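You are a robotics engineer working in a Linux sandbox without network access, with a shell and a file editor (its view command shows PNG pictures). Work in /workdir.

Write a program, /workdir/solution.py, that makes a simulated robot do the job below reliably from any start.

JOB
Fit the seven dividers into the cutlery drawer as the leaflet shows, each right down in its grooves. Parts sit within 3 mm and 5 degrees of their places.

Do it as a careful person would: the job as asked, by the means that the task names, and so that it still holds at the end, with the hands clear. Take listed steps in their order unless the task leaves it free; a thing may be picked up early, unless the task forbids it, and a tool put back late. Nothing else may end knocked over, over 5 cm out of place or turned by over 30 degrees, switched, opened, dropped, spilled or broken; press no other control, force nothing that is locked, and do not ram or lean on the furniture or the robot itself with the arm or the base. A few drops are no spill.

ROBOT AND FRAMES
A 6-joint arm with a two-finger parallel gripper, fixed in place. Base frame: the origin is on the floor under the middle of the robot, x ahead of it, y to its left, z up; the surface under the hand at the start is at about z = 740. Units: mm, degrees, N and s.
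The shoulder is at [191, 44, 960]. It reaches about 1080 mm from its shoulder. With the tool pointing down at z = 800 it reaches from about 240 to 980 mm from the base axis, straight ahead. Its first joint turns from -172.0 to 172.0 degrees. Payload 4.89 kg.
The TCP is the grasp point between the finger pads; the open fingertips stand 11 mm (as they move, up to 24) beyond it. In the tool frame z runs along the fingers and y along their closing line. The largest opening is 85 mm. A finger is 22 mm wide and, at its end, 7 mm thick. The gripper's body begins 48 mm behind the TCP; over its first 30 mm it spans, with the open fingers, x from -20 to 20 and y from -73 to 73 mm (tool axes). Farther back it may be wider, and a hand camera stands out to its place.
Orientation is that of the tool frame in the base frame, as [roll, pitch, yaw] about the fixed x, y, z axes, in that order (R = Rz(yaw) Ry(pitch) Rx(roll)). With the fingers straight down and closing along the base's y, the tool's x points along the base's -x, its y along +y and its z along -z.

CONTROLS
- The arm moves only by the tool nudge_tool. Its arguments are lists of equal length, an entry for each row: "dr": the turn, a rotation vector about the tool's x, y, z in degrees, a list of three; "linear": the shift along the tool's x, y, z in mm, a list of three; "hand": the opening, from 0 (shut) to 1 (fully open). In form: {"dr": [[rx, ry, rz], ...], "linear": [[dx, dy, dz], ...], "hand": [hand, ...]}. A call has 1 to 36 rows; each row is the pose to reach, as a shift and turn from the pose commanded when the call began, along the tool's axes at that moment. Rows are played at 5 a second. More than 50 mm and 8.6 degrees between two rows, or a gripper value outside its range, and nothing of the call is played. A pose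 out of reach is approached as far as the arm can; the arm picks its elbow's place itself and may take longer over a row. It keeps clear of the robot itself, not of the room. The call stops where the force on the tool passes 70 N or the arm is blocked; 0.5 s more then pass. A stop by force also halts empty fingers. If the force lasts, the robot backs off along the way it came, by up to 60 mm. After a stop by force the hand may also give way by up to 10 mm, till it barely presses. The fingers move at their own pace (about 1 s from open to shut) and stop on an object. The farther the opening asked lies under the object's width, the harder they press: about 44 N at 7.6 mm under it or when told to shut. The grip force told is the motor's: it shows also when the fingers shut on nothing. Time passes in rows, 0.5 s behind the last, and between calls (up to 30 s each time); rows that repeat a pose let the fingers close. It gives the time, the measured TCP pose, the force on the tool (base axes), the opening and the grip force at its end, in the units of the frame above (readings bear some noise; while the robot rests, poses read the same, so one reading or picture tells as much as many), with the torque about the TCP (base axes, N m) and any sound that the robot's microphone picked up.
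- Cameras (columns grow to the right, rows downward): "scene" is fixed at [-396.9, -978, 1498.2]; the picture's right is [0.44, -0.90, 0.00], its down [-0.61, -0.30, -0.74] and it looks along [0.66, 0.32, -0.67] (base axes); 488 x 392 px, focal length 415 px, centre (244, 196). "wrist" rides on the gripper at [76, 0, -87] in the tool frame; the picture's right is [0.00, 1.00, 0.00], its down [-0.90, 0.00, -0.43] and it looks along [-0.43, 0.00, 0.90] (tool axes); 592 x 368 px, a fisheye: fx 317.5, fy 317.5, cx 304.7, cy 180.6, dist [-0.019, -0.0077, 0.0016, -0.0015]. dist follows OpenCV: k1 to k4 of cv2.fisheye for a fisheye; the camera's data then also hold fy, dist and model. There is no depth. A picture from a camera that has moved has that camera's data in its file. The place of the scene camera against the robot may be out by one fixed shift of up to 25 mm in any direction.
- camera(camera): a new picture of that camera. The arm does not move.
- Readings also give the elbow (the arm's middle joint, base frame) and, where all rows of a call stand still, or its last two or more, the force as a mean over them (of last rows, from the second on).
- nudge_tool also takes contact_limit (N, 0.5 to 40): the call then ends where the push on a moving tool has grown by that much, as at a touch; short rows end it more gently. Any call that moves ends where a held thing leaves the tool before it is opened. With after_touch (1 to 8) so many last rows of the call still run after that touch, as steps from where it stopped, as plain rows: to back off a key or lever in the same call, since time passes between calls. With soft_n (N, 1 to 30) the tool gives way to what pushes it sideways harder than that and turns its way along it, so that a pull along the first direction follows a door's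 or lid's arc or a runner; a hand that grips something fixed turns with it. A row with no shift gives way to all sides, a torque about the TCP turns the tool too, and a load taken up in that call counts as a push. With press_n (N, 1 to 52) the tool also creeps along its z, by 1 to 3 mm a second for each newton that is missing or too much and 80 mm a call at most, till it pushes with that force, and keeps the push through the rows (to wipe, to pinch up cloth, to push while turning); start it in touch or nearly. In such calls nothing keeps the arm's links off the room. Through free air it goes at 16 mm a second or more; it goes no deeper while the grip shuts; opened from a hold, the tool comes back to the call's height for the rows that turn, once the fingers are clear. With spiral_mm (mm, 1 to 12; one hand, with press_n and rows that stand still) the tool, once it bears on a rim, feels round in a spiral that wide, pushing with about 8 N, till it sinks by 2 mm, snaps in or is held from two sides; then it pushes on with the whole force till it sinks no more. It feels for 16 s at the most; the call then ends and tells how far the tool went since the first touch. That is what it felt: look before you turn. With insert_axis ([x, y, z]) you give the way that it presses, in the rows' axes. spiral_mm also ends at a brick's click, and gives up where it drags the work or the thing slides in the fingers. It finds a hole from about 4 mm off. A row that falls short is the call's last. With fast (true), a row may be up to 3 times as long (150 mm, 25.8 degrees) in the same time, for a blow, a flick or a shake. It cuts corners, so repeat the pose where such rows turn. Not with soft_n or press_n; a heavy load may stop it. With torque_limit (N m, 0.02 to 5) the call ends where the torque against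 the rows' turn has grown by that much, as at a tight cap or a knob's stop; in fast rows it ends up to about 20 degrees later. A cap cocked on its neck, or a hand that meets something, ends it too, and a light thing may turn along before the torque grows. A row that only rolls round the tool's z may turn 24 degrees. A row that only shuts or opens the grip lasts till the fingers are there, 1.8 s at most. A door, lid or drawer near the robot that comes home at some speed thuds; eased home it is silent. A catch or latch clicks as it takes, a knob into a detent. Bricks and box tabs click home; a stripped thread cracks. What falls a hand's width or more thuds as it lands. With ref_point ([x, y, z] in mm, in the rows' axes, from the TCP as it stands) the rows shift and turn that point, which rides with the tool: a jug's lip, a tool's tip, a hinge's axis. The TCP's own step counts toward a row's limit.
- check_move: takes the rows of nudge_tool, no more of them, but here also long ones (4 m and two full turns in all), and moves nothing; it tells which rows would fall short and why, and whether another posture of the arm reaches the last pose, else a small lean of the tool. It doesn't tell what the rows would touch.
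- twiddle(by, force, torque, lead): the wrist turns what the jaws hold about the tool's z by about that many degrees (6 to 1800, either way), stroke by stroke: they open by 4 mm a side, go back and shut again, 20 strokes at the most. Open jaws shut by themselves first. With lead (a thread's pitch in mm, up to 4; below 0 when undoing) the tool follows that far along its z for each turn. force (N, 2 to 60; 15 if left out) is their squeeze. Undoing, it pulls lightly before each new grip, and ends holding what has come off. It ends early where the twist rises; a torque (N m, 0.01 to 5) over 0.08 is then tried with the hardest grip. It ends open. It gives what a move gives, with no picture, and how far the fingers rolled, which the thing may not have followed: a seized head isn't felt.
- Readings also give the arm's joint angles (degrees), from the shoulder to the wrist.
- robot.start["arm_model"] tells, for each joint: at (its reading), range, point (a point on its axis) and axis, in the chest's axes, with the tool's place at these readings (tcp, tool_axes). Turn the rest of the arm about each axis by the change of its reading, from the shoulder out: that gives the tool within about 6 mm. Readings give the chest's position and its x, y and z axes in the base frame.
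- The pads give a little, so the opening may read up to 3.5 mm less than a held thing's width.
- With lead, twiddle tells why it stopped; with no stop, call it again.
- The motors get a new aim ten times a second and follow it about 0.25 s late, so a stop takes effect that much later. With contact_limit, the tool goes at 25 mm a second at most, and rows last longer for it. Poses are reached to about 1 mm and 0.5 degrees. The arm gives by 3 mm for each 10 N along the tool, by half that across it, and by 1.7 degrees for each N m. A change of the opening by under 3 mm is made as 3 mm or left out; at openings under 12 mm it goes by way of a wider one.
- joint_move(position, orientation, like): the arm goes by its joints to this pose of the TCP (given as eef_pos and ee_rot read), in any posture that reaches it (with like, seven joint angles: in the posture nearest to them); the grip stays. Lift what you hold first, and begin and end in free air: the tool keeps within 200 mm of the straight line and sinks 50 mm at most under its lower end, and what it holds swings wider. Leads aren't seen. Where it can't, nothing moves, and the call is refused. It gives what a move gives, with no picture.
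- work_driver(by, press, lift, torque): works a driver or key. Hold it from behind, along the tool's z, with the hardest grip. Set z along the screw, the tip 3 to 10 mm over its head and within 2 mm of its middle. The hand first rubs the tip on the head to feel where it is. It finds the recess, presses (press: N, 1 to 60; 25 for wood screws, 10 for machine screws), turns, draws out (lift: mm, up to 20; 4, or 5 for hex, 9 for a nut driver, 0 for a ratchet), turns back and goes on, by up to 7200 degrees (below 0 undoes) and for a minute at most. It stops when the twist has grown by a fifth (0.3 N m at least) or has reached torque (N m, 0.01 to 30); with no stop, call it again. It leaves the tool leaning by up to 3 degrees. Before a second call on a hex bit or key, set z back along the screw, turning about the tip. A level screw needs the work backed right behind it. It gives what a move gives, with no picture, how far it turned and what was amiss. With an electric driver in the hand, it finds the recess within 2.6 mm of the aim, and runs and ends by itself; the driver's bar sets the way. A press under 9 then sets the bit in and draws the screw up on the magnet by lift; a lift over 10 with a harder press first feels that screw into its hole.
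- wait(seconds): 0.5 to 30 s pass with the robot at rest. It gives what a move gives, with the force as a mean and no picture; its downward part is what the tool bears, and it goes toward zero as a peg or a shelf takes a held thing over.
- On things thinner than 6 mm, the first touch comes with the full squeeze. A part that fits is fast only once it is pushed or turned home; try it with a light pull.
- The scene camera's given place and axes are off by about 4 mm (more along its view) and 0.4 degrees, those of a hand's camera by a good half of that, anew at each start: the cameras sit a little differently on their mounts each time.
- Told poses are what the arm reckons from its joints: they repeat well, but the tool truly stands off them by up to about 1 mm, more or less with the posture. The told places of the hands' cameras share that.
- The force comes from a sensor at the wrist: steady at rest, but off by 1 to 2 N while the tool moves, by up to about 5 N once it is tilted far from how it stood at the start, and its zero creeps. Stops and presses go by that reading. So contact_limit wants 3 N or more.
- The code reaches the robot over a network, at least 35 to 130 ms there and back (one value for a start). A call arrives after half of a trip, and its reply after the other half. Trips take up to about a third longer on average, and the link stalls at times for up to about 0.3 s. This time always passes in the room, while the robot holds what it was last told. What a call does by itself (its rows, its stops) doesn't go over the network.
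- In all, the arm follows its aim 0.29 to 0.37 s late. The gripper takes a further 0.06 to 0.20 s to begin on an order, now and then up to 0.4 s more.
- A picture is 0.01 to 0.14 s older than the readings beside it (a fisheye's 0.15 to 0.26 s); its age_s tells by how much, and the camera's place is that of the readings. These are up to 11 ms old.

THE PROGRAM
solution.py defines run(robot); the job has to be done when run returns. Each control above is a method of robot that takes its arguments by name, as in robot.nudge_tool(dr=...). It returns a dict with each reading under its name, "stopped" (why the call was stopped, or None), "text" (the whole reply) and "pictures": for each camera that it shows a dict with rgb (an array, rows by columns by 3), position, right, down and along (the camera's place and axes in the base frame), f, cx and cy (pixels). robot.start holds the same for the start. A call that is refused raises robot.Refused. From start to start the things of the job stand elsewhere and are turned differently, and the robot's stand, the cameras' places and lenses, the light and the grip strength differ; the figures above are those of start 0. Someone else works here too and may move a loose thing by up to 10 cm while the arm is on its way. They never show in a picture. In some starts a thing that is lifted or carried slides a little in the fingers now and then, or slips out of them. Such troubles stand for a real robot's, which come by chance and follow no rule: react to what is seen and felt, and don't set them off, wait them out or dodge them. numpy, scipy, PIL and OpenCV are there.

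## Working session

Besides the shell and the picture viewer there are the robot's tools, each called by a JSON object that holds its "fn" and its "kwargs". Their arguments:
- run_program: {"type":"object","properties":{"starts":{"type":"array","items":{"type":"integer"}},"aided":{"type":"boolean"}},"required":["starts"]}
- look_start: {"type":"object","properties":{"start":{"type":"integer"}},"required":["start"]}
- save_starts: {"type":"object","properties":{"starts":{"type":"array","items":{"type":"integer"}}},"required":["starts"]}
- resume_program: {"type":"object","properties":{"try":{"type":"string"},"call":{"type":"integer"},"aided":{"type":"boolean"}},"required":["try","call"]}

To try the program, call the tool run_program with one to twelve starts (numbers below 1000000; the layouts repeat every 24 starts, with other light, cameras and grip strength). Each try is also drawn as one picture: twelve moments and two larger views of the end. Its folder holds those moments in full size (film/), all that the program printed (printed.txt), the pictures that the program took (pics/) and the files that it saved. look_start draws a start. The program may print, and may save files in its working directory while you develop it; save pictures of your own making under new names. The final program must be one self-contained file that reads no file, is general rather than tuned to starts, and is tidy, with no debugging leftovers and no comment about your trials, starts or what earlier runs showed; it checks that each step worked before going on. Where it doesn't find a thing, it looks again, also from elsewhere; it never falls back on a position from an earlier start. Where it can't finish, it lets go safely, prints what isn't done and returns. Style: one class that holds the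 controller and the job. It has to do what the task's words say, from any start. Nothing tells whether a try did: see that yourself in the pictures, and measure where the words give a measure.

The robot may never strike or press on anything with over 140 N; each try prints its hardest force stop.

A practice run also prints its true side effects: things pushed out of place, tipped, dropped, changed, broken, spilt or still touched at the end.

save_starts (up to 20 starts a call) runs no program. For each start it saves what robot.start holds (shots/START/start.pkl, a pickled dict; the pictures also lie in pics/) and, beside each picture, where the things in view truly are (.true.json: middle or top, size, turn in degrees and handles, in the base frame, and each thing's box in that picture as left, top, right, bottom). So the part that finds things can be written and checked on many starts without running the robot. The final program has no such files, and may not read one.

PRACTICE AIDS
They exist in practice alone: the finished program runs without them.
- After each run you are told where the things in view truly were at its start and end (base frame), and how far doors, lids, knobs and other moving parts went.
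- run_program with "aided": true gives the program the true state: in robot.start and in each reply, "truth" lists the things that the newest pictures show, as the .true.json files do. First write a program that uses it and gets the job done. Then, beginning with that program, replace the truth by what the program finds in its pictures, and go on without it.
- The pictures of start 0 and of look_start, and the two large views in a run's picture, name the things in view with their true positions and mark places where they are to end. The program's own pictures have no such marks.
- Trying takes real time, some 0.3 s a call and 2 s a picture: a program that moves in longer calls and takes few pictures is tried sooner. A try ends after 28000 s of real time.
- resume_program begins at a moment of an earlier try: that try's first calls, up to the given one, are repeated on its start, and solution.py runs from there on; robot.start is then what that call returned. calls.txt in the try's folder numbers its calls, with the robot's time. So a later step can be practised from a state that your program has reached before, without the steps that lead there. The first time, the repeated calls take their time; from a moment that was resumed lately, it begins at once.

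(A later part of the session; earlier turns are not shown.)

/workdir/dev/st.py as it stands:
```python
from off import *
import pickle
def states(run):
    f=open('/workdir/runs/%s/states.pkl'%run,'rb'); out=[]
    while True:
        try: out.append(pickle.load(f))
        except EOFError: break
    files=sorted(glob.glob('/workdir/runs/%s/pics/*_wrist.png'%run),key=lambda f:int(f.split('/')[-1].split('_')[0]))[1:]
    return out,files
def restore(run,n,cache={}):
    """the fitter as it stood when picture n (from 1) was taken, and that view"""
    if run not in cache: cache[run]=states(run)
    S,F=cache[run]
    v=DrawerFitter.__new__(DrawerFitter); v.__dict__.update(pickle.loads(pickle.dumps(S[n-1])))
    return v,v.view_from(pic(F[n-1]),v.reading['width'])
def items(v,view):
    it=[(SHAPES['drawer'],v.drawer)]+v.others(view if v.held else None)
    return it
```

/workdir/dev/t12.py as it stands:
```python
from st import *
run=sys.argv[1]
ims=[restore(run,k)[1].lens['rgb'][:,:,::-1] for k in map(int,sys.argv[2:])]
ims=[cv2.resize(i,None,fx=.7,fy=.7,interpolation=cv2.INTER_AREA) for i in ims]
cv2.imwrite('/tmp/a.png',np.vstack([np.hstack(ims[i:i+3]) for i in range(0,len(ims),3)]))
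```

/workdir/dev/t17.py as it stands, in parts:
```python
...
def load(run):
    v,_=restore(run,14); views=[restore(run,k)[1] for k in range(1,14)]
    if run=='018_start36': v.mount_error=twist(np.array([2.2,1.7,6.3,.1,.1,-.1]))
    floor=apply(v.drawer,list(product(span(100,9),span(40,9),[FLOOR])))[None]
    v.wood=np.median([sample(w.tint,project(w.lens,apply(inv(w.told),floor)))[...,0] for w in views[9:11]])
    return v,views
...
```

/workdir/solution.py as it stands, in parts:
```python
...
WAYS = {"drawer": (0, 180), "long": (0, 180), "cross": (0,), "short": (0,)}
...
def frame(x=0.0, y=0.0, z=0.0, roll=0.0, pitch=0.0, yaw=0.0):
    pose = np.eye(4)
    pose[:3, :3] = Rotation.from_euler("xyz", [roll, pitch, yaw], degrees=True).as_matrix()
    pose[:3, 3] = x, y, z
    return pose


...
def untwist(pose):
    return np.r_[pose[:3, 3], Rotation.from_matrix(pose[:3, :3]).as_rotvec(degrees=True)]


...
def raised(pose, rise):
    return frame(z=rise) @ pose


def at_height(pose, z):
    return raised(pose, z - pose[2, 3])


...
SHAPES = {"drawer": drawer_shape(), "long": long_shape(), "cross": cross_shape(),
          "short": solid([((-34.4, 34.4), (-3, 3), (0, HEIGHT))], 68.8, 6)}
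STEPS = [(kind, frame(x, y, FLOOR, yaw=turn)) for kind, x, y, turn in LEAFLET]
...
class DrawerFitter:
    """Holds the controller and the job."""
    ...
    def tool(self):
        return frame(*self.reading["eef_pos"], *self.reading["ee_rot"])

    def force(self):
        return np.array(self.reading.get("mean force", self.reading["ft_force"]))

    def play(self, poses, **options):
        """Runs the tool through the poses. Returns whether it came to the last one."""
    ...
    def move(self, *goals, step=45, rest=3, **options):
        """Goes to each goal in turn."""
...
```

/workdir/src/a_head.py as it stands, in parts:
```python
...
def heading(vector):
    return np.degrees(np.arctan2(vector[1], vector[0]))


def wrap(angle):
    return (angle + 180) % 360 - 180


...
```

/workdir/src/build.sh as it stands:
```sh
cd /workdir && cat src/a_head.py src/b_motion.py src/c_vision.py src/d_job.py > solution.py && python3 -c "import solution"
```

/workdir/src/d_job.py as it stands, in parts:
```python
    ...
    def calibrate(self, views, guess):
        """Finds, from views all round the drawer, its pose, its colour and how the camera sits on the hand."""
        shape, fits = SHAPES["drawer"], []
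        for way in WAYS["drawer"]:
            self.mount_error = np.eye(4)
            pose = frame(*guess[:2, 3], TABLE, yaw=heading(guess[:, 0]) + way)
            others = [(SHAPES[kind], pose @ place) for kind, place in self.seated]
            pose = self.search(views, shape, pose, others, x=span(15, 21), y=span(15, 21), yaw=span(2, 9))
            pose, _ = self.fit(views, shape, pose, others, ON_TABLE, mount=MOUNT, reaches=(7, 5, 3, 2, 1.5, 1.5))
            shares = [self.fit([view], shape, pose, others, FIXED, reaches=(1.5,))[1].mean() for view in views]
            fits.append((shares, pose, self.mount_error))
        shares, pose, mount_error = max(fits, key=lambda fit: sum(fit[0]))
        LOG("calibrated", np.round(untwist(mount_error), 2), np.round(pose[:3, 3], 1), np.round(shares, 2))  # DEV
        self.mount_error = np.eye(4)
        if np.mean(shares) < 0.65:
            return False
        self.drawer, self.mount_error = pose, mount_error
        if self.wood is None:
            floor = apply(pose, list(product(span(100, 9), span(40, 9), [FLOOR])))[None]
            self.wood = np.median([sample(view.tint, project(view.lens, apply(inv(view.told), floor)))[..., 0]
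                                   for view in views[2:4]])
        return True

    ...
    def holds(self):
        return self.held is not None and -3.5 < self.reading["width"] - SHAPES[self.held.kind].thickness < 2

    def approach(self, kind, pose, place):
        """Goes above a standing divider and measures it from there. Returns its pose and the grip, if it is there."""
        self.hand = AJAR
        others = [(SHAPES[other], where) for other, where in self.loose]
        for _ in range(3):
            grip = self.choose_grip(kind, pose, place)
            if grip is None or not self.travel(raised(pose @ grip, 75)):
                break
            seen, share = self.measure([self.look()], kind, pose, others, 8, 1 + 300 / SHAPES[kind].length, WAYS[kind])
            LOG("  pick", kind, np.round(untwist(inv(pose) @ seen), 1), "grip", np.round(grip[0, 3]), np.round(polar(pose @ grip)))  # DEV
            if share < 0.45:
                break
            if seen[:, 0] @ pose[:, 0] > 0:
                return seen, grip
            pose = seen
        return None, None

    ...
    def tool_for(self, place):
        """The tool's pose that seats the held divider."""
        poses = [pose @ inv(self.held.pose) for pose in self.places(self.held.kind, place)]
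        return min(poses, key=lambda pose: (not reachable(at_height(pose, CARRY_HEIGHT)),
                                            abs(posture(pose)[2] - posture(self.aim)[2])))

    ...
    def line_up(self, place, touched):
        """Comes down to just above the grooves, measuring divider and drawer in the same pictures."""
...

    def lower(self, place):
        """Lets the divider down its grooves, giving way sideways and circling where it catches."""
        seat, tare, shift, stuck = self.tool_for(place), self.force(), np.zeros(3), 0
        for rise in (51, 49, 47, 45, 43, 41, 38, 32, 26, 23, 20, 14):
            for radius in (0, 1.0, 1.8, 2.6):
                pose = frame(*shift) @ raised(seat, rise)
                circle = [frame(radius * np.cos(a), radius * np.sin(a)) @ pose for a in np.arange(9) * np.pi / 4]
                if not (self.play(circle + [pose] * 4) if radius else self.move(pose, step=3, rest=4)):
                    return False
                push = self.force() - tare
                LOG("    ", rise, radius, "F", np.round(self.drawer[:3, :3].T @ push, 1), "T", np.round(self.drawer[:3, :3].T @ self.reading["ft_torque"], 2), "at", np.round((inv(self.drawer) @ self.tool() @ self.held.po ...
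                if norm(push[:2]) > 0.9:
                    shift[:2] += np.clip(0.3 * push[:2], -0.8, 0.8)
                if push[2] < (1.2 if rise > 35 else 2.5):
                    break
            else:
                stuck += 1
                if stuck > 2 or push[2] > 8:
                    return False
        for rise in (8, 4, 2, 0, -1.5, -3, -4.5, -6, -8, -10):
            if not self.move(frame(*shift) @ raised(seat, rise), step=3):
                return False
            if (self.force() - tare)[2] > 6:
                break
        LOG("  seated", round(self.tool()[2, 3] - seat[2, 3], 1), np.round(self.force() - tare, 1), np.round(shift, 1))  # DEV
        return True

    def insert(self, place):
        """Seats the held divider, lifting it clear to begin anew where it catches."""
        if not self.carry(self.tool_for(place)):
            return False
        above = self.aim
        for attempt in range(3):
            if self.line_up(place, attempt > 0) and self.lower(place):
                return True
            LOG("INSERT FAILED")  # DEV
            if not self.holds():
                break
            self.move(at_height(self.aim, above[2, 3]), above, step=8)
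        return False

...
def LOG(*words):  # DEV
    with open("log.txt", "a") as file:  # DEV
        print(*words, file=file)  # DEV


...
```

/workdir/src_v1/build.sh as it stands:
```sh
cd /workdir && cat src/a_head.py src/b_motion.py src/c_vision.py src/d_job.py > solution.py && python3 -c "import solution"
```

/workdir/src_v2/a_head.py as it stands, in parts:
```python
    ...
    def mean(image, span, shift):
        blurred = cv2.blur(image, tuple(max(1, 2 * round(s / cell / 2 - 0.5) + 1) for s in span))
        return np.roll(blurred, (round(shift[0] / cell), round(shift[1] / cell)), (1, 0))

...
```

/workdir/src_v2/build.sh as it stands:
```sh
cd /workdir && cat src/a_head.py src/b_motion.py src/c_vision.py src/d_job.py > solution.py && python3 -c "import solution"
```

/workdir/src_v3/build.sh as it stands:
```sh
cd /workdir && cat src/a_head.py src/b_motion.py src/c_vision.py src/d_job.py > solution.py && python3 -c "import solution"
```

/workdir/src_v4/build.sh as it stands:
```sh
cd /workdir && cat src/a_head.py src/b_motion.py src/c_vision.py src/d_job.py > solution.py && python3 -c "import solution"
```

View /workdir/runs/025_start139/film.png

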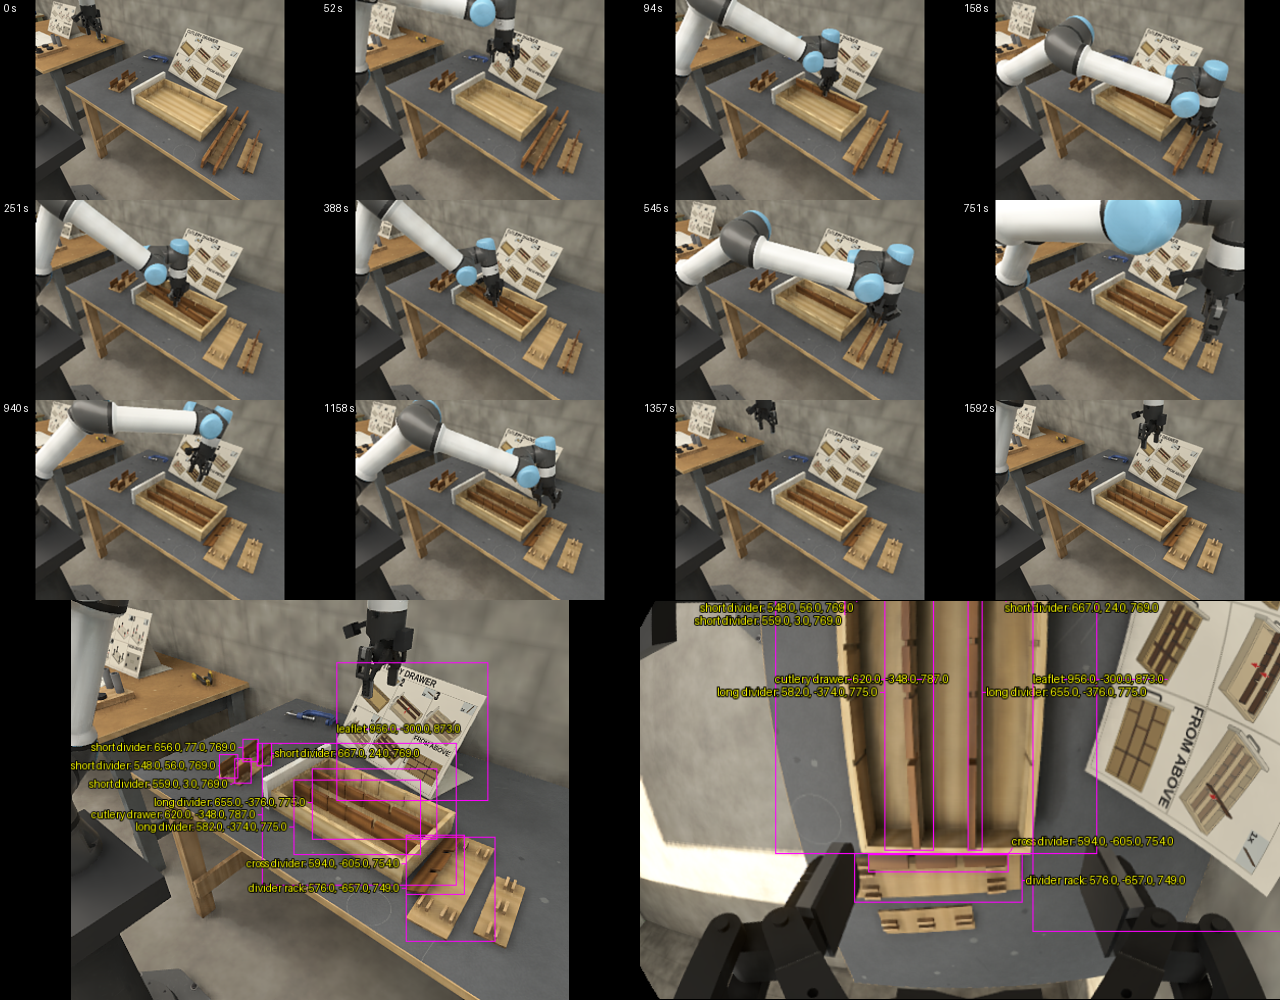

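```bash
cd /workdir/dev && python3 t12.py 025_start139 28 29 79 80 81 82 && cd .. && python3 - <<'E'
import glob,re,numpy as np
S={};P={}
for f in sorted(glob.glob('runs/02[0145]_start*/log.txt')):
    L=open(f).read().split('\n')
    for a,b in zip(L,L[1:]):
        if a.startswith('  measure') and 'drawer' not in a:
            k=a.split()[1]; v=max(map(float,re.findall(r'\[(.*)\]',a)[0].split()))
            (S if b.startswith('  candidate') else P).setdefault(k,[]).append((v,f.split('/')[1][:3]+':'+f.split('start')[1].split('/')[0]))
for n,D in (('survey',S),('pick',P)):
    for k,v in D.items():
        v.sort(); print(n,k,len(v),np.percentile([x[0] for x in v],[10,25,50]),' '.join('%.2f@%s'%x for x in v[:16]))
E
```

```text
survey long 86 [0.73 0.77 0.82] 0.59@025:142 0.60@025:142 0.66@020:116 0.67@020:116 0.71@021:135 0.72@021:130 0.72@021:134 0.72@024:1 0.73@021:135 0.73@024:18 0.74@020:115 0.74@021:130 0.74@024:6 0.74@025:147 0.75@021:128 0.75@021:134
survey cross 61 [0.46 0.64 0.77] 0.36@021:129 0.38@021:129 0.39@021:129 0.40@021:129 0.42@021:129 0.43@021:129 0.46@025:139 0.49@024:1 0.49@025:139 0.51@025:139 0.53@025:139 0.55@025:139 0.58@020:120 0.61@021:135 0.63@025:139 0.64@024:1
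survey short 285 [0.67 0.74 0.8 ] 0.54@020:120 0.54@025:144 0.55@024:18 0.56@024:1 0.56@024:1 0.56@024:1 0.57@024:18 0.57@024:6 0.58@024:1 0.59@024:18 0.60@021:135 0.62@020:116 0.62@020:120 0.62@024:18 0.63@024:6 0.63@025:142
pick long 84 [0.793 0.83  0.865] 0.72@021:131 0.74@020:114 0.74@021:133 0.76@020:119 0.76@021:133 0.77@021:131 0.78@021:127 0.78@025:141 0.79@021:120 0.80@020:114 0.80@020:116 0.80@021:134 0.80@021:135 0.81@021:134 0.81@021:135 0.81@024:18
pick cross 50 [0.49  0.84  0.875] 0.20@021:129 0.30@021:129 0.37@021:129 0.44@025:139 0.49@021:129 0.49@024:6 0.50@021:129 0.56@025:139 0.65@025:139 0.66@025:137 0.76@024:9 0.79@020:120 0.84@021:120 0.84@021:130 0.85@020:122 0.85@020:123
pick short 154 [0.77 0.82 0.87] 0.55@024:9 0.57@025:146 0.61@020:120 0.64@024:9 0.70@025:144 0.71@025:137 0.72@021:130 0.73@021:120 0.73@021:120 0.73@021:135 0.74@020:120 0.74@021:134 0.76@021:133 0.76@025:144 0.77@020:115 0.77@025:137
```

View /tmp/a.png

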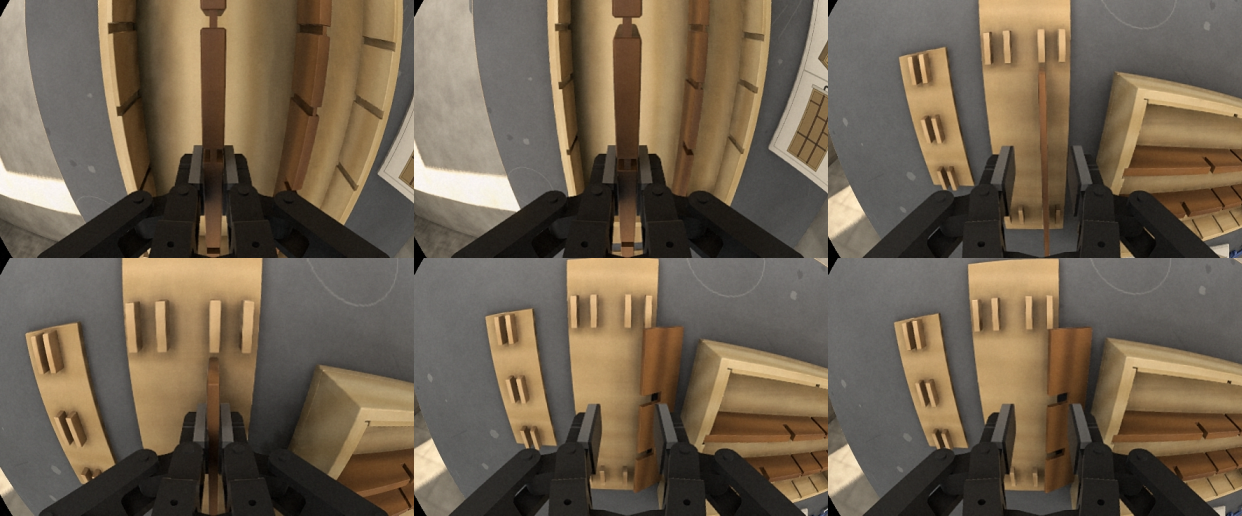

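```bash
cd /workdir/dev && cat > t32.py <<'E'
from st import *
import re
def vec(l,k): return np.array([float(x) for x in re.findall(r'\[([^\]]*)\]',l)[k].split()])
allr=[]
for d in sorted(glob.glob('/workdir/runs/025_*'))+sorted(glob.glob('/workdir/runs/021_*')):
    run=d.split('/')[-1]; S,_=states(run); o=run[-3:]+': '; pic=0
    for l in open(d+'/log.txt'):
        w=l.split()
        if l.startswith('  pic '): pic=int(w[1])
        if l.startswith('     ') and w[1]=='0' and w[0] in('51','14'):
            s=S[pic-1]; R=s['drawer'][:3,:3].T@s['aim'][:3,:3]
            F=vec(l,0); at=vec(l,2)
            if w[0]=='51': F0=F; a0=at@np.r_[R[:2,1],0]
            else:
                lat=at@np.r_[R[:2,1],0]; f=(F-F0)@np.r_[R[:2,1],0]
                o+=' %s %+.1f>%+.1f'%(s['held'].kind[0],a0,lat+0.3*f); allr.append((s['held'].kind,a0,lat+.3*f))
    print(o)
for k in('long','cross','short'):
    a=np.array([r[1:] for r in allr if r[0]==k]); print(k,a.mean(0),a.std(0),abs(a).max(0))
E
python3 t32.py
```

```text
136:  l -0.4>+0.3 l -0.4>+0.3 c +0.5>-0.5 s -0.3>-0.2 s -0.1>-0.9 s -0.1>-1.0 s -0.0>+0.2
137:  l -0.5>-0.0 l +0.2>-0.0 c -0.0>-0.7 s -0.0>-0.2 s +0.3>+0.3 s +0.7>+0.5 s +0.4>-0.6
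138:  l +0.0>-0.9 l -0.7>-0.9 c +0.1>+0.1 s -0.0>+0.2 s -0.3>+0.7 s -0.4>+0.2 s +0.7>+0.3
139:  l +0.1>+1.2 l -1.1>-0.9 l -1.1>+0.2 l -0.5>-0.1 l +0.1>+0.9
140:  l +0.3>-0.4 l -0.1>-0.4 c +0.6>-0.3 s +0.1>-0.3 s +0.5>-0.1 s +0.5>+0.1 s +0.4>-0.6
141:  l +0.1>+1.1 l +0.2>+1.9 c -0.2>-1.4 s -0.4>+0.4 s -0.3>+0.2 s +0.1>-0.1 s -0.1>+0.2
142:  l +0.6>-0.6 l +0.0>-0.2 c -0.6>-1.1 s -0.1>-0.9 s +0.0>-1.4 s -0.4>+0.2 s -0.6>-0.6
143: 
144:  l +0.1>+0.5 l +0.6>+0.5 c -0.2>-0.2 s -0.2>-0.3 s +0.5>+0.4 s +0.2>+0.2 s -0.2>-0.2
145:  l +0.4>+0.9 l -0.1>+0.6 c +0.4>-1.0 s +0.0>-0.3 s +0.3>-0.6 s +0.1>-0.4
146:  l -0.0>-0.5 l -0.1>-0.6 c +0.6>+0.2 s +0.2>-0.2 s +0.5>+0.4 s +0.4>+0.3 s +0.4>+0.4
147:  l +0.2>+0.9 c -0.1>+0.1 s -0.1>-0.0 s +0.1>-0.4 s +0.1>+0.1 s -0.2>+0.5
120:  l +0.1>+0.6 l -0.3>+0.6 c +0.6>+0.4 s +0.0>+0.8 s -0.2>+0.3 s +0.1>-0.2 s -0.0>+0.7
125:  l -0.4>+0.2 l +0.1>+0.3 c -0.8>-0.4 s -0.6>+0.1 s -0.6>+0.2 s -1.1>-1.1 s -0.5>-0.1
126:  l +0.3>+0.8 l -0.1>+0.5 c -0.3>+0.2 s -0.0>+0.3 s +0.4>+0.3 s -0.0>+0.3 s -0.2>+0.0
127:  l +0.2>-0.4 l +0.2>-0.7 c -0.3>-0.0 s +0.3>-0.7 s +0.0>-0.1 s -0.1>+0.1 s -0.5>+0.4
128:  l +0.0>-0.5 l -0.1>-0.3 c +0.1>+0.0 s +0.5>-0.0 s +0.3>+0.2 s -0.0>+0.0 s +0.4>+0.2
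129:  l +0.3>+0.1 l +0.4>+0.9
130:  l +0.5>-0.5 l +0.0>-0.8 c -0.4>-0.6 s -0.3>+1.7 s +0.1>+0.8 s -0.2>-0.2 s +0.1>+0.4
131:  l +0.1>-1.1 l +0.3>-0.9 c -0.1>+0.2 s +0.3>-0.2 s -0.0>+0.2 s +0.2>-0.1
132:  l -0.3>+1.2 l +0.1>+1.2 c +0.8>+0.5 s +0.5>+0.7 s +0.2>+0.3 s +0.2>+0.2 s +0.1>+0.1
133:  l -0.0>+1.2 l -0.3>+1.0 c -0.1>+1.4 s -0.4>+1.2 s -0.2>+1.4 s -0.5>+0.1 s -0.8>+0.9
134:  l +0.3>+1.0 l +0.1>+0.9 c -0.5>-0.0 s -0.3>-0.4 s +0.3>-0.1 s +0.0>-0.1 s +0.0>+0.3
135:  l +0.4>-0.6 l -0.3>-0.0 c -0.7>-0.4 s +0.3>-0.1 s -0.0>+0.3 s -0.6>-0.4 s +0.0>-0.4
long [-0.01  0.18] [0.37 0.74] [1.1  1.89]
cross [-0.03 -0.17] [0.45 0.6 ] [0.8  1.43]
short [-0.    0.06] [0.35 0.51] [1.1  1.66]
```

```bash
cd /workdir && python3 - <<'E'
p='src/d_job.py'; s=open(p).read()
s=s.replace('''        shape, fits = SHAPES["drawer"], []
        for way in WAYS["drawer"]:
            self.mount_error = np.eye(4)
''','''        shape, known, fits = SHAPES["drawer"], self.mount_error, []
        for way, depth in product(WAYS["drawer"], (0, -7, 7)):
            self.mount_error = frame(z=depth)
''')
s=s.replace('''        self.mount_error = np.eye(4)
        if np.mean(shares) < 0.65:
            return False
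''','''        if np.mean(shares) < 0.65:
            self.mount_error = known
            return False
''')
s=s.replace("            if share < 0.45:\n                break\n            if seen","            if share < 0.6:\n                break\n            if seen")
a=s.index('    def lower(self, place):'); b=s.index('        for rise in (8, 4, 2, 0, -1.5')
s=s[:a]+'''    def lower(self, place, aside):
        """Lets the divider down its grooves, giving way sideways and circling where it catches.

        One that catches step after step is turning in the fingers with an end on the rim, so the circles widen.
        """
        seat, tare, catches = self.tool_for(place), self.force(), 0
        along, across = (seat @ self.held.pose)[:3, :2].T
        if not self.move(frame(*aside * across) @ raised(seat, 51), step=3):
            return False
        # The arm stops in steps of a millimetre; this takes the nearest one.
        shift = (aside * across + np.round(((self.aim - self.tool()) @ self.held.pose)[:3, 3])) * [1, 1, 0]
        for rise in (49, 47, 45, 43, 41, 38, 32, 26, 23, 20, 14):
            for radius in (0, 1.0, 1.8, 2.6):
                pose, sway = frame(*shift) @ raised(seat, rise), min(radius + max(0, catches - 1), 3.8)
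                circle = [frame(*radius * np.cos(a) * along + sway * np.sin(a) * across) @ pose
                          for a in np.arange(9) * np.pi / 4]
                if not (self.play(circle + [pose] * 4) if radius else self.move(pose, step=3, rest=4)):
                    return False
                push = self.force() - tare
                LOG("    ", rise, radius, "F", np.round(self.drawer[:3, :3].T @ push, 1), "T", np.round(self.drawer[:3, :3].T @ self.reading["ft_torque"], 2), "at", np.round((inv(self.drawer) @ self.tool() @ self.held.pose)[:3, 3] - place[:3, 3], 1))  # DEV
                if norm(push[:2]) > 0.9:
                    shift[:2] += np.clip(0.3 * push[:2], -0.8, 0.8)
                if push[2] < (1.2 if rise > 35 else 2.5):
                    break
            catches = catches + 1 if radius else 0
            if catches > 5 or push[2] > 8:
                return False
'''+s[b:]
s=s.replace('''        for attempt in range(3):
            if self.line_up(place, attempt > 0) and self.lower(place):''','''        for aside in (0, 1.5, -1.5):
            if self.line_up(place, touched=aside != 0) and self.lower(place, aside):''')
open(p,'w').write(s)
E
cat > dev/relower.py <<'E'


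def run(robot):  # DEV
    import pickle
    f = open("/workdir/runs/%s/states.pkl" % RUN, "rb")
    for _ in range(PIC):
        state = pickle.load(f)
    v = DrawerFitter.__new__(DrawerFitter)
    v.__dict__.update(state)
    v.robot, v.reading, v.views = robot, dict(state["reading"], **robot.start), []
    kind, place = STEPS[len(v.seated)]
    above, touched = v.aim, False
    for dx, dy, dyaw in ERRORS:
        LOG("===== error", dx, dy, dyaw)
        if not v.line_up(place, touched):
            LOG("LINE UP FAILED")
            break
        true = v.drawer
        v.drawer = true @ place @ frame(dx, dy, yaw=dyaw) @ inv(place)
        LOG("RESULT", v.lower(place, 0))
        v.drawer, touched = true, True
        if not v.holds():
            break
        v.move(at_height(v.aim, above[2, 3]), above, step=8)
E
sh src/build.sh; grep -n camera runs/025_start139/calls.txt | sed -n 27,28p; for r in 140 ; do grep -n camera runs/025_start$r/calls.txt | sed -n 14,19p; grep -n "pic\|====\|held" runs/025_start$r/log.txt | sed -n 14,24p | cut -c1-60; done
cat dev/relower.py >> solution.py; echo 'RUN, PIC, ERRORS = "025_start139", 27, [(0, 0, 0), (0, -0.7, 0), (0, -1.4, 0), (0, -2, 0), (0, 3, 0)]' >> solution.py
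```

```text
96:96 179.5 s camera
98:98 182.3 s camera
31:31 68.0 s camera
35:35 74.5 s camera
38:38 77.9 s camera
41:41 84.1 s camera
43:43 87.0 s camera
66:66 130.4 s camera
44:===== long [ 0.   36.67] 52.6
46:  pic 14
48:  pick long [ 0.5  0.8  0.   0.  -0.   0. ] grip 10.0 [81
50:  pic 15
51:  held 0.76 0.84 [ 0.47  0.78  0.01  0.    0.02 -0.03] 10
53:  pic 16
54:  held 0.65 0.85 [-0.52 -0.45  0.57 -0.   -0.02 -0.11] 10
56:  pic 17
57:  held 0.66 0.65 [ 0.1   0.11 -0.11  0.    0.41  0.06] 10
61:  pic 18
62:  held 0.66 0.81 [ 0.04  0.02 -0.03 -0.   -0.05  0.01] 10
```

{"fn": "resume_program", "kwargs": {"try": "025_start139", "call": 95}}

```text
start 139: the program ran to its end; ended at 456 s after 130 calls; force stops 0; side effects: cd long1 is still touched; picture: runs/026_start139/film.png
truly, at the start (base frame, mm): cutlery drawer middle [620.0, -347.0, 787.0], turned -92.0 degrees; long divider middle [574.0, -630.0, 769.0], turned 4.0 degrees; long divider middle [577.0, -677.0, 769.0], turned 4.0 degrees; cross divider middle [564.0, -761.0, 769.0], turned -84.0 degrees; short divider middle [548.0, 56.0, 769.0], turned -79.0 degrees; short divider middle [656.0, 77.0, 769.0], turned -79.0 degrees; short divider middle [559.0, 3.0, 769.0], turned -79.0 degrees; short divider middle [667.0, 24.0, 769.0], turned -79.0 degrees; divider rack middle [607.0, 40.0, 749.0], turned -79.0 degrees
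truly, at the end (base frame, mm): cutlery drawer middle [619.0, -348.0, 787.0], turned -92.0 degrees; long divider middle [654.0, -375.0, 775.0], turned -92.0 degrees; long divider middle [580.0, -374.0, 908.0], turned -92.0 degrees; cross divider middle [564.0, -761.0, 769.0], turned -84.0 degrees; short divider middle [548.0, 56.0, 769.0], turned -79.0 degrees; short divider middle [656.0, 77.0, 769.0], turned -79.0 degrees; short divider middle [559.0, 3.0, 769.0], turned -79.0 degrees; short divider middle [667.0, 24.0, 769.0], turned -79.0 degrees; divider rack middle [576.0, -654.0, 749.0], turned -86.0 degrees; leaflet middle [956.0, -300.0, 873.0], turned -104.0 degrees; divider rack middle [564.0, -761.0, 749.0], turned -84.0 degrees
```

```bash
cd /workdir && cat > dev/low.py <<'E'
import sys,re
for run in sys.argv[1:]:
    o=''
    for l in open('/workdir/runs/%s/log.txt'%run):
        w=l.split()
        if l.startswith('====='): o+='\n'+' '.join(w[1:])+':'
        elif l.startswith('     '):
            F=re.findall(r'\[([^\]]*)\]',l); f=list(map(float,F[0].split())); a=list(map(float,F[2].split()))
            if w[0]=='51' or w[0]=='49' and w[1]=='0': o+=' y%.1f'%a[1]
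            if w[1]!='0': o+=(' w'+w[0] if w[1]=='1.0' else '+')
        elif l.startswith('  seated'): o+=' seated '+w[1]+' '+re.findall(r'\[([^\]]*)\]',l)[1]
        elif l.startswith('  held'):
            v=list(map(float,re.findall(r'\[([^\]]*)\]',l)[0].split()))
            if abs(v[4])>1: o+=' p%.1f'%v[4]
        elif l.startswith('  drawer moved'):
            v=list(map(float,re.findall(r'\[([^\]]*)\]',l)[0].split()))
            if max(map(abs,v))>.8: o+=' dr(%.1f %.1f)'%(v[0],v[1])
        elif l[0].isupper(): o+=' <'+l[:40].strip()+'>'
    print(o)
E
python3 dev/low.py 026_start139; awk '/error 0 -2 0/{f=1} /error 0 3/{f=0} f' runs/026_start139/log.txt | grep "^    " | cut -c1-100
```

```text
error 0 0 0: y0.6 w45 seated -0.1 1.2 0.6 0.  <RESULT True>
error 0 -0.7 0: y0.6 w43+ seated -0.2 2.2 0.6 0.  <RESULT True>
error 0 -1.4 0: y-0.1 w45++ w43++ w41+ w38 w26+ w23+ w20++ w14++ <RESULT False>
error 0 -2 0: p7.1 dr(0.5 -1.4) y-0.0 w43 w41 w38 w32 w26 w23 <RESULT False>
error 0 3 0: p6.8 y-0.3 w45 w41 seated -0.2 -1.  1.  0. <RESULT True>
     49 0 F [-0.1  0.2  0.2] T [-0.25  0.07 -0.04] at [-0.1 -0.  48.8]
     47 0 F [-0.1  0.1  0.3] T [-0.19  0.05 -0.02] at [ 0.1 -0.3 46.8]
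     45 0 F [-0.1 -0.1  0.5] T [-0.11  0.07 -0.03] at [-0.4 -0.4 45.2]
     43 0 F [ 0.4 -0.3  1.8] T [-0.12  0.4  -0.  ] at [-0.7 -0.2 43.2]
     43 1.0 F [-0.7  0.8  0.9] T [-0.19  0.19  0.06] at [ 0.2 -1.1 42.7]
     41 0 F [ 0.5 -0.3  1.4] T [-0.17  0.36 -0.  ] at [-0.8 -0.5 41.8]
     41 1.0 F [ 2.7 -0.4  0.9] T [-0.18  0.19  0.03] at [ 0.8 -0.3 41.4]
     38 0 F [ 0.8 -0.5  2.6] T [-0.13  0.37  0.01] at [ 0.4 -0.6 38.4]
     38 1.0 F [-0.6 -0.1  0.5] T [-0.18  0.23 -0.01] at [ 1.1 -0.5 38.1]
     32 0 F [0.  0.1 2.7] T [-0.19  0.42 -0.01] at [ 0.2 -0.6 33. ]
     32 1.0 F [-2.5  0.2  1.6] T [-0.24  0.18 -0.03] at [ 0.4 -0.7 32.1]
     26 0 F [-1.3  0.4  4.6] T [-0.15  0.48  0.02] at [-0.5 -0.7 27.2]
     26 1.0 F [-0.9 -0.5  1.1] T [-0.14  0.13 -0.04] at [-0.5 -0.6 26.3]
     23 0 F [-0.2  0.1  3.8] T [-0.17  0.44 -0.01] at [-1.2 -0.6 23.9]
     23 1.0 F [-3.   0.   1.7] T [-0.21  0.22 -0.07] at [-1.2 -0.9 23.1]
```

```bash
cd /workdir && cat > dev/scan.py <<'E'


def run(robot):  # DEV
    import pickle
    f = open("/workdir/runs/%s/states.pkl" % RUN, "rb")
    for _ in range(PIC):
        state = pickle.load(f)
    v = DrawerFitter.__new__(DrawerFitter)
    v.__dict__.update(state)
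    v.robot, v.reading, v.views = robot, dict(state["reading"], **robot.start), []
    kind, place = STEPS[len(v.seated)]
    v.line_up(place, False)
    seat, F0, T0 = v.tool_for(place), v.force(), np.array(v.reading["ft_torque"])
    P = v.drawer @ place
    LOG("RESULT", v.lower(place, 0), "tool in place", np.round(untwist(inv(P) @ seat), 1))
    mid = v.aim
    v.move(at_height(mid, seat[2, 3] + 25), step=4)
    mid = v.aim
    for dy, dyaw in [(d, 0) for d in (0, 1, 2, 1, 0, -1, -2, -3, -2, -1, 0)] + [(0, d) for d in (.5, 1, .5, 0, -.5, -1, -.5, 0)]:
        v.move(P @ frame(y=dy, yaw=dyaw) @ inv(P) @ mid, step=3, rest=5)
        at = untwist(inv(P) @ v.tool() @ v.held.pose)
        print("y %.2f yaw %.2f roll %.2f" % (at[1], at[5], at[3]), "Fy %.1f" % (P[:3, 1] @ (v.force() - F0)),
              "Tx %.2f Tz %.2f" % tuple((P[:3, :3].T @ (v.reading["ft_torque"] - T0))[[0, 2]]))
E
sh src/build.sh; cat dev/scan.py >> solution.py; echo 'RUN, PIC = "025_start139", 27' >> solution.py
```

```text
(no output)
```

{"fn": "resume_program", "kwargs": {"try": "025_start139", "call": 95}}

```text
start 139: the program ran to its end; ended at 262 s after 44 calls; force stops 0; side effects: cd long1 is still touched; picture: runs/027_start139/film.png
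truly, at the start (base frame, mm): cutlery drawer middle [620.0, -347.0, 787.0], turned -92.0 degrees; long divider middle [574.0, -630.0, 769.0], turned 4.0 degrees; long divider middle [577.0, -677.0, 769.0], turned 4.0 degrees; cross divider middle [564.0, -761.0, 769.0], turned -84.0 degrees; short divider middle [548.0, 56.0, 769.0], turned -79.0 degrees; short divider middle [656.0, 77.0, 769.0], turned -79.0 degrees; short divider middle [559.0, 3.0, 769.0], turned -79.0 degrees; short divider middle [667.0, 24.0, 769.0], turned -79.0 degrees; divider rack middle [607.0, 40.0, 749.0], turned -79.0 degrees
truly, at the end (base frame, mm): cutlery drawer middle [620.0, -347.0, 787.0], turned -92.0 degrees; long divider middle [656.0, -375.0, 775.0], turned -92.0 degrees; long divider middle [582.0, -373.0, 800.0], turned -92.0 degrees; cross divider middle [564.0, -761.0, 769.0], turned -84.0 degrees; short divider middle [548.0, 56.0, 769.0], turned -79.0 degrees; short divider middle [656.0, 77.0, 769.0], turned -79.0 degrees; short divider middle [559.0, 3.0, 769.0], turned -79.0 degrees; short divider middle [667.0, 24.0, 769.0], turned -79.0 degrees; divider rack middle [576.0, -654.0, 749.0], turned -86.0 degrees; leaflet middle [956.0, -300.0, 873.0], turned -104.0 degrees; divider rack middle [564.0, -761.0, 749.0], turned -84.0 degrees; divider rack middle [607.0, 40.0, 749.0], turned -79.0 degrees
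y 0.69 yaw 0.07 roll 0.00 Fy -0.3 Tx -0.02 Tz -0.30
y 0.69 yaw 0.07 roll 0.00 Fy -0.3 Tx 0.06 Tz -0.27
y 1.04 yaw -0.03 roll -0.10 Fy -3.2 Tx -0.04 Tz -0.31
y 0.80 yaw 0.07 roll -0.00 Fy -2.0 Tx -0.05 Tz -0.28
y 0.69 yaw 0.07 roll 0.00 Fy -1.3 Tx 0.07 Tz -0.27
y 0.36 yaw -0.03 roll 0.20 Fy 2.3 Tx 0.10 Tz -0.33
y 0.24 yaw -0.04 roll 0.30 Fy 3.5 Tx 0.14 Tz -0.33
y 0.29 yaw -0.04 roll 0.50 Fy 7.5 Tx 0.25 Tz -0.31
y 0.24 yaw -0.04 roll 0.30 Fy 3.9 Tx 0.12 Tz -0.32
y 0.24 yaw -0.04 roll 0.30 Fy 3.8 Tx 0.16 Tz -0.32
y 0.57 yaw 0.07 roll 0.10 Fy 0.8 Tx 0.02 Tz -0.26
y 0.62 yaw 0.27 roll -0.20 Fy 0.3 Tx 0.08 Tz -0.50
y 0.56 yaw 0.87 roll -0.00 Fy -0.2 Tx 0.07 Tz -0.81
y 0.55 yaw 0.97 roll -0.00 Fy -0.1 Tx 0.12 Tz -0.57
y 0.63 yaw 0.47 roll -0.00 Fy -0.4 Tx 0.10 Tz -0.35
y 0.72 yaw -0.03 roll -0.00 Fy -0.3 Tx 0.07 Tz -0.06
y 0.82 yaw -0.63 roll -0.00 Fy -0.5 Tx 0.04 Tz 0.19
y 0.82 yaw -0.63 roll -0.00 Fy -0.3 Tx 0.03 Tz 0.01
y 0.73 yaw -0.13 roll -0.00 Fy -0.4 Tx 0.06 Tz -0.24
```

```bash
cd /workdir/dev && cat > t33.py <<'E'
from st import *
import re
def vec(l,k): return np.array([float(x) for x in re.findall(r'\[([^\]]*)\]',l)[k].split()])
rows=[]
for d in sorted(glob.glob('/workdir/runs/025_*'))+sorted(glob.glob('/workdir/runs/021_*')):
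    run=d.split('/')[-1]; S,_=states(run); o=run[-3:]+': '; pic=0; cal=None
    for l in open(d+'/log.txt'):
        w=l.split()
        if l.startswith('  pic '): pic=int(w[1])
        if l.startswith('calibrated') and pic<len(S): cal=S[pic]['drawer']
        if l.startswith('     ') and w[1]=='0' and w[0] in('51','14'):
            s=S[pic-1]
            if s['held'].kind!='long': continue
            T=vec(l,1)
            if w[0]=='51': T0=T; continue
            # held yaw about the vertical, relative to square in the fingers
            h=s['held'].pose; hy=np.degrees(np.arcsin((s['aim'][:3,1]@(s['aim']@h)[:3,0])))*-np.sign(s['aim'][:3,1]@(s['aim']@h)[:3,1])*-1
            dy=wrap(heading(s['drawer'][:,0])-heading(cal[:,0]))
            o+=' | held %+.2f y %+.2f drawer %+.2f Tz %+.2f'%(hy,h[1,3],dy,(T-T0)[2]); rows.append((hy,dy,(T-T0)[2]))
    print(o)
r=np.array(rows); print(r.std(0)); print(np.corrcoef(r.T))
E
python3 t33.py
```

```text
136:  | held +0.06 y +0.05 drawer -0.05 Tz +0.00 | held +0.06 y -0.13 drawer -0.02 Tz +0.01
137:  | held -0.07 y +0.04 drawer -0.03 Tz -0.03 | held +0.09 y -0.09 drawer -0.02 Tz -0.02
138:  | held -0.01 y +0.12 drawer -0.04 Tz +0.00 | held -0.07 y -0.05 drawer -0.01 Tz -0.14
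139:  | held +0.15 y -0.05 drawer -0.01 Tz +0.02 | held -0.25 y -0.04 drawer +0.06 Tz -0.09 | held -0.20 y +0.10 drawer +0.09 Tz -0.19 | held -0.15 y +0.15 drawer +0.10 Tz -0.07 | held -0.02 y +0.00 drawer +0.01 Tz -0.03
140:  | held -0.08 y +0.10 drawer -0.05 Tz +0.01 | held +0.00 y -0.14 drawer -0.03 Tz -0.01
141:  | held -0.06 y -0.11 drawer -0.03 Tz -0.01 | held -0.12 y -0.10 drawer -0.06 Tz +0.00
142:  | held +0.19 y +0.03 drawer +0.02 Tz -0.02 | held +0.41 y +0.25 drawer +0.04 Tz +0.00
143: 
144:  | held -0.19 y +0.08 drawer -0.03 Tz -0.05 | held -0.04 y -0.10 drawer +0.00 Tz +0.01
145:  | held -0.02 y -0.36 drawer -0.02 Tz -0.05 | held +0.03 y +0.20 drawer +0.02 Tz -0.02
146:  | held -0.16 y +0.01 drawer -0.06 Tz -0.03 | held +0.03 y -0.02 drawer -0.04 Tz +0.02
147:  | held +0.27 y +0.28 drawer +0.03 Tz -0.03
120:  | held -0.11 y +0.22 drawer +0.05 Tz +0.01 | held +0.10 y +0.41 drawer +0.03 Tz +0.00
125:  | held -0.05 y -0.40 drawer +0.07 Tz +0.02 | held +0.06 y -0.24 drawer +0.03 Tz +0.01
126:  | held +0.09 y +0.44 drawer -0.42 Tz +0.00 | held +0.10 y +0.58 drawer +0.01 Tz +0.04
127:  | held +0.00 y -0.48 drawer -0.03 Tz +0.03 | held +0.09 y -0.44 drawer +0.00 Tz +0.03
128:  | held -0.14 y +0.63 drawer +0.04 Tz -0.12 | held -0.07 y +0.67 drawer +0.01 Tz -0.01
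129:  | held -0.25 y +0.35 drawer -0.00 Tz -0.28 | held +0.22 y +0.82 drawer +0.04 Tz +0.00
130:  | held +0.22 y +0.38 drawer +0.05 Tz -0.01 | held +0.18 y +0.39 drawer +0.02 Tz +0.02
131:  | held +0.18 y -0.06 drawer +0.01 Tz +0.00 | held -0.04 y -0.23 drawer -0.05 Tz -0.02
132:  | held -0.03 y +0.95 drawer -0.00 Tz -0.02 | held -0.02 y +0.93 drawer +0.03 Tz -0.03
133:  | held -0.41 y +1.23 drawer -0.00 Tz -0.08 | held -0.14 y +1.39 drawer +0.01 Tz -0.01
134:  | held -0.02 y +0.77 drawer +0.04 Tz -0.09 | held -0.10 y +0.74 drawer +0.01 Tz -0.26
135:  | held +0.15 y +0.03 drawer -0.08 Tz +0.00 | held +0.22 y +0.22 drawer +0.01 Tz -0.01
[0.15 0.07 0.07]
[[ 1.   -0.05  0.51]
 [-0.05  1.   -0.18]
 [ 0.51 -0.18  1.  ]]
```

```bash
cd /workdir && sed -i 's/^GRIPPED = .*/GRIPPED = (3, 1, 0.5, 0.02, 0.2, 0.02)/; s/^IN_HAND = .*/IN_HAND = (0.3, 0.5, 0.5, 0.02, 0.4, 0.02)/' src/a_head.py && python3 - <<'E'
p='dev/relower.py'; s=open(p).read()
s=s.replace('''    above, touched = v.aim, False
''','''    above, touched = v.aim, False
    h = v.held.pose
    R = Rotation.align_vectors([[0, np.sign(h[1, 1]), 0]], [h[:3, 1]])[0].as_matrix()
    h[:3, :3] = R @ h[:3, :3]
''')
open(p,'w').write(s)
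E
sh src/build.sh; cat dev/relower.py >> solution.py; echo 'RUN, PIC, ERRORS = "025_start139", 27, [(0, 0, 0), (0, -1.4, 0), (0, -2, 0), (0, 3, 0), (0, 0, 0.5), (0, 0, -0.6), (2, 0, 0), (-2, 0, 0), (0, -3, 0), (0, 4, 0)]' >> solution.py
```

```text
(no output)
```

{"fn": "resume_program", "kwargs": {"try": "025_start139", "call": 95}}

```text
start 139: the program ran to its end; ended at 356 s after 83 calls; force stops 0; side effects: none; picture: runs/028_start139/film.png
truly, at the start (base frame, mm): cutlery drawer middle [620.0, -347.0, 787.0], turned -92.0 degrees; long divider middle [574.0, -630.0, 769.0], turned 4.0 degrees; long divider middle [577.0, -677.0, 769.0], turned 4.0 degrees; cross divider middle [564.0, -761.0, 769.0], turned -84.0 degrees; short divider middle [548.0, 56.0, 769.0], turned -79.0 degrees; short divider middle [656.0, 77.0, 769.0], turned -79.0 degrees; short divider middle [559.0, 3.0, 769.0], turned -79.0 degrees; short divider middle [667.0, 24.0, 769.0], turned -79.0 degrees; divider rack middle [607.0, 40.0, 749.0], turned -79.0 degrees
truly, at the end (base frame, mm): cutlery drawer middle [618.0, -348.0, 787.0], turned -92.0 degrees; long divider middle [654.0, -375.0, 775.0], turned -92.0 degrees; long divider middle [576.0, -376.0, 799.0], turned -92.0 degrees; cross divider middle [564.0, -761.0, 769.0], turned -84.0 degrees; short divider middle [548.0, 56.0, 769.0], turned -79.0 degrees; short divider middle [656.0, 77.0, 769.0], turned -79.0 degrees; short divider middle [559.0, 3.0, 769.0], turned -79.0 degrees; short divider middle [667.0, 24.0, 769.0], turned -79.0 degrees; divider rack middle [576.0, -654.0, 749.0], turned -86.0 degrees; leaflet middle [956.0, -300.0, 873.0], turned -104.0 degrees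; divider rack middle [564.0, -761.0, 749.0], turned -84.0 degrees; divider rack middle [607.0, 40.0, 749.0], turned -79.0 degrees
```

```bash
cd /workdir && python3 dev/low.py 028_start139
```

```text
error 0 0 0: y0.1 w49 seated 3.4 1.2 0.8 0.  <RESULT True>
error 0 -1.4 0: y0.1 w45++ w43++ w41 w38 seated -0.5  1. -0.  0. <RESULT True>
error 0 -2 0: dr(0.3 -1.8) y-0.3 w47 w45+ w43 w41 w38 w26 w23++ w20++ <RESULT False> <STOP stopped in row 9: the held thing le>
error 0 3 0: <LINE UP FAILED>
```

```bash
cd /workdir && grep -v "^  off\|^  pic\|measure" runs/028_start139/log.txt | cut -c1-110 | awk '/error 0 -1.4/{f=1} /error 0 3/{f=0} f'
```

```text
===== error 0 -1.4 0
  held 0.8 0.9 [-0.08  0.17 -3.55  0.   -0.44  0.  ] 9.9
  drawer moved [ 0.03 -0.17 -0.03  0.   -0.   -0.04]
  held 0.91 0.87 [-0.06 -0.04 -0.04  0.    0.27  0.  ] 9.9
  drawer moved [-0.04  0.28  0.06  0.    0.    0.  ]
     49 0 F [-0.2  0.2 -0. ] T [-0.05 -0.04 -0.02] at [ 0.4  0.1 49.2]
     47 0 F [-0.2  0.7  0.6] T [ 0.   -0.16  0.06] at [ 0.5  0.2 46.8]
     45 0 F [-1.   0.3  3.2] T [-0.05 -0.16  0.1 ] at [ 0.7 -0.2 46.5]
     45 1.0 F [-0.   1.   3.7] T [-0.05 -0.12  0.08] at [ 0.6 -0.3 46.4]
     45 1.8 F [-2.4 -0.9  4.7] T [-0.17 -0.09  0.11] at [ 0.4 -0.6 46.5]
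     45 2.6 F [-0.4  0.1  0.6] T [-0.1   0.27  0.03] at [-0.2  0.2 45.2]
     43 0 F [ 0.1 -0.1  4.1] T [-0.05  0.33  0.05] at [-0.2  0.2 44.9]
     43 1.0 F [-0.2  0.6  3.9] T [-0.07  0.24  0.08] at [-0.1  0.2 44.5]
     43 1.8 F [ 2.  -0.4  1.3] T [-0.08  0.08  0.12] at [ 0.3 -0.6 43.2]
     43 2.6 F [-0.9  0.2  0.5] T [-0.    0.38  0.18] at [ 0.2 -0.4 42.8]
     41 0 F [-0.1  0.6  3.1] T [-0.01  0.02  0.21] at [ 0.2 -0.2 42.3]
     41 1.0 F [-0.2  1.   0.6] T [-0.02  0.03  0.23] at [ 0.2 -0.5 40.8]
     38 0 F [-0.4  0.3  3.6] T [-0.04  0.14  0.18] at [ 0.4 -0.3 40.1]
     38 1.0 F [-0.   1.3  0.2] T [ 0.01  0.01 -0.21] at [ 0.6  0.7 37.9]
     32 0 F [0.1 0.9 0. ] T [ 0.02  0.02 -0.16] at [-0.2  0.6 32.3]
     26 0 F [-0.   0.5  0.3] T [ 0.02  0.01 -0.12] at [-0.4  0.7 26.3]
     23 0 F [-0.3  0.8  0.3] T [-0.    0.04 -0.17] at [-0.1  0.9 22.7]
     20 0 F [-0.7  0.6  0.3] T [-0.08 -0.09 -0.14] at [-0.1  1.  20.2]
     14 0 F [-0.8  0.1  0.1] T [-0.05 -0.03 -0.15] at [-0.2  1.  14.3]
  seated -0.5 [-1.4  2.6 10. ] [ 1. -0.  0.]
RESULT True
===== error 0 -2 0
  held 0.8 0.9 [ 0.07 -0.04 -0.05  0.    0.13  0.  ] 9.9
  drawer moved [ 0.34 -1.78 -0.09 -0.   -0.   -0.11]
  held 0.92 0.87 [ 0.01  0.03  0.03  0.    0.06 -0.  ] 9.9
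  drawer moved [ 0.1   0.2   0.04  0.   -0.   -0.02]
     49 0 F [ 0.3 -0.   0.7] T [-0.08 -0.08 -0.01] at [-0.1 -0.3 48.4]
     47 0 F [ 0.1 -0.1  1.5] T [-0.11 -0.24 -0.01] at [ 0.5 -0.3 47.8]
     47 1.0 F [ 0.3 -0.1  1. ] T [-0.06  0.05 -0.03] at [ 0.1 -0.6 47.3]
     45 0 F [-0.3 -0.6  5. ] T [-0.12 -0.13 -0.04] at [ 0.3 -0.4 47.1]
     45 1.0 F [ 3.4 -0.4  5.4] T [-0.19  0.11 -0.07] at [ 1.1 -0.3 46.7]
     45 1.8 F [ 0.4 -0.4  0.8] T [-0.05 -0.13 -0.03] at [ 1.3 -0.5 44.6]
     43 0 F [ 0.4 -0.3  1.3] T [-0.1  -0.16 -0.04] at [ 1.6 -0.3 43.8]
     43 1.0 F [ 0.3 -0.6  1.1] T [-0.04 -0.11 -0.02] at [ 1.1 -0.1 43.2]
     41 0 F [2.4 0.3 2.6] T [-0.02 -0.32  0.  ] at [ 1.2 -0.5 41.8]
     41 1.0 F [-0.1 -0.3  0.5] T [-0.06 -0.05 -0.03] at [ 1.2 -0.  40.8]
     38 0 F [-0.8 -0.3  2. ] T [-0.09 -0.35 -0.02] at [ 2.1 -0.1 38.4]
     38 1.0 F [ 0.2 -0.2  0.4] T [-0.06  0.05 -0.04] at [ 1.7 -0.3 38. ]
     32 0 F [ 0.3 -0.2  2.1] T [-0.06 -0.47 -0.02] at [ 1.8 -0.8 32.7]
     26 0 F [0.9 0.  3.7] T [-0.1  -0.37 -0.02] at [ 2.2 -0.7 26.7]
     26 1.0 F [ 2.3 -0.9  1.2] T [-0.12 -0.22 -0.06] at [ 2.6  0.  26.4]
     23 0 F [2.9 0.3 3.4] T [-0.08 -0.28 -0.04] at [ 2.7 -0.4 24.3]
     23 1.0 F [0.4 0.3 4.4] T [-0.15 -0.1   0.  ] at [ 2.8 -0.5 24.6]
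     23 1.8 F [1.  0.3 4.2] T [-0.07 -0.    0.12] at [ 3.6 -0.9 24.1]
     23 2.6 F [ 1.2 -0.9  4.1] T [-0.06  0.03  0.08] at [ 3.9 -0.4 24.1]
     20 0 F [-0.8 -1.4 10.9] T [-0.09  0.04  0.08] at [ 3.9 -0.4 24. ]
     20 1.0 F [-1.  -0.7 10.7] T [-0.15  0.07  0.13] at [ 3.6 -0.7 24. ]
     20 1.8 F [-0.8 -1.1 11. ] T [-0.11  0.04  0.16] at [ 3.4 -1.1 23.9]
     20 2.6 F [ 0.5 -3.1 11.1] T [-0.19  0.15  0.27] at [ 3.8 -1.9 24.1]
RESULT False
```

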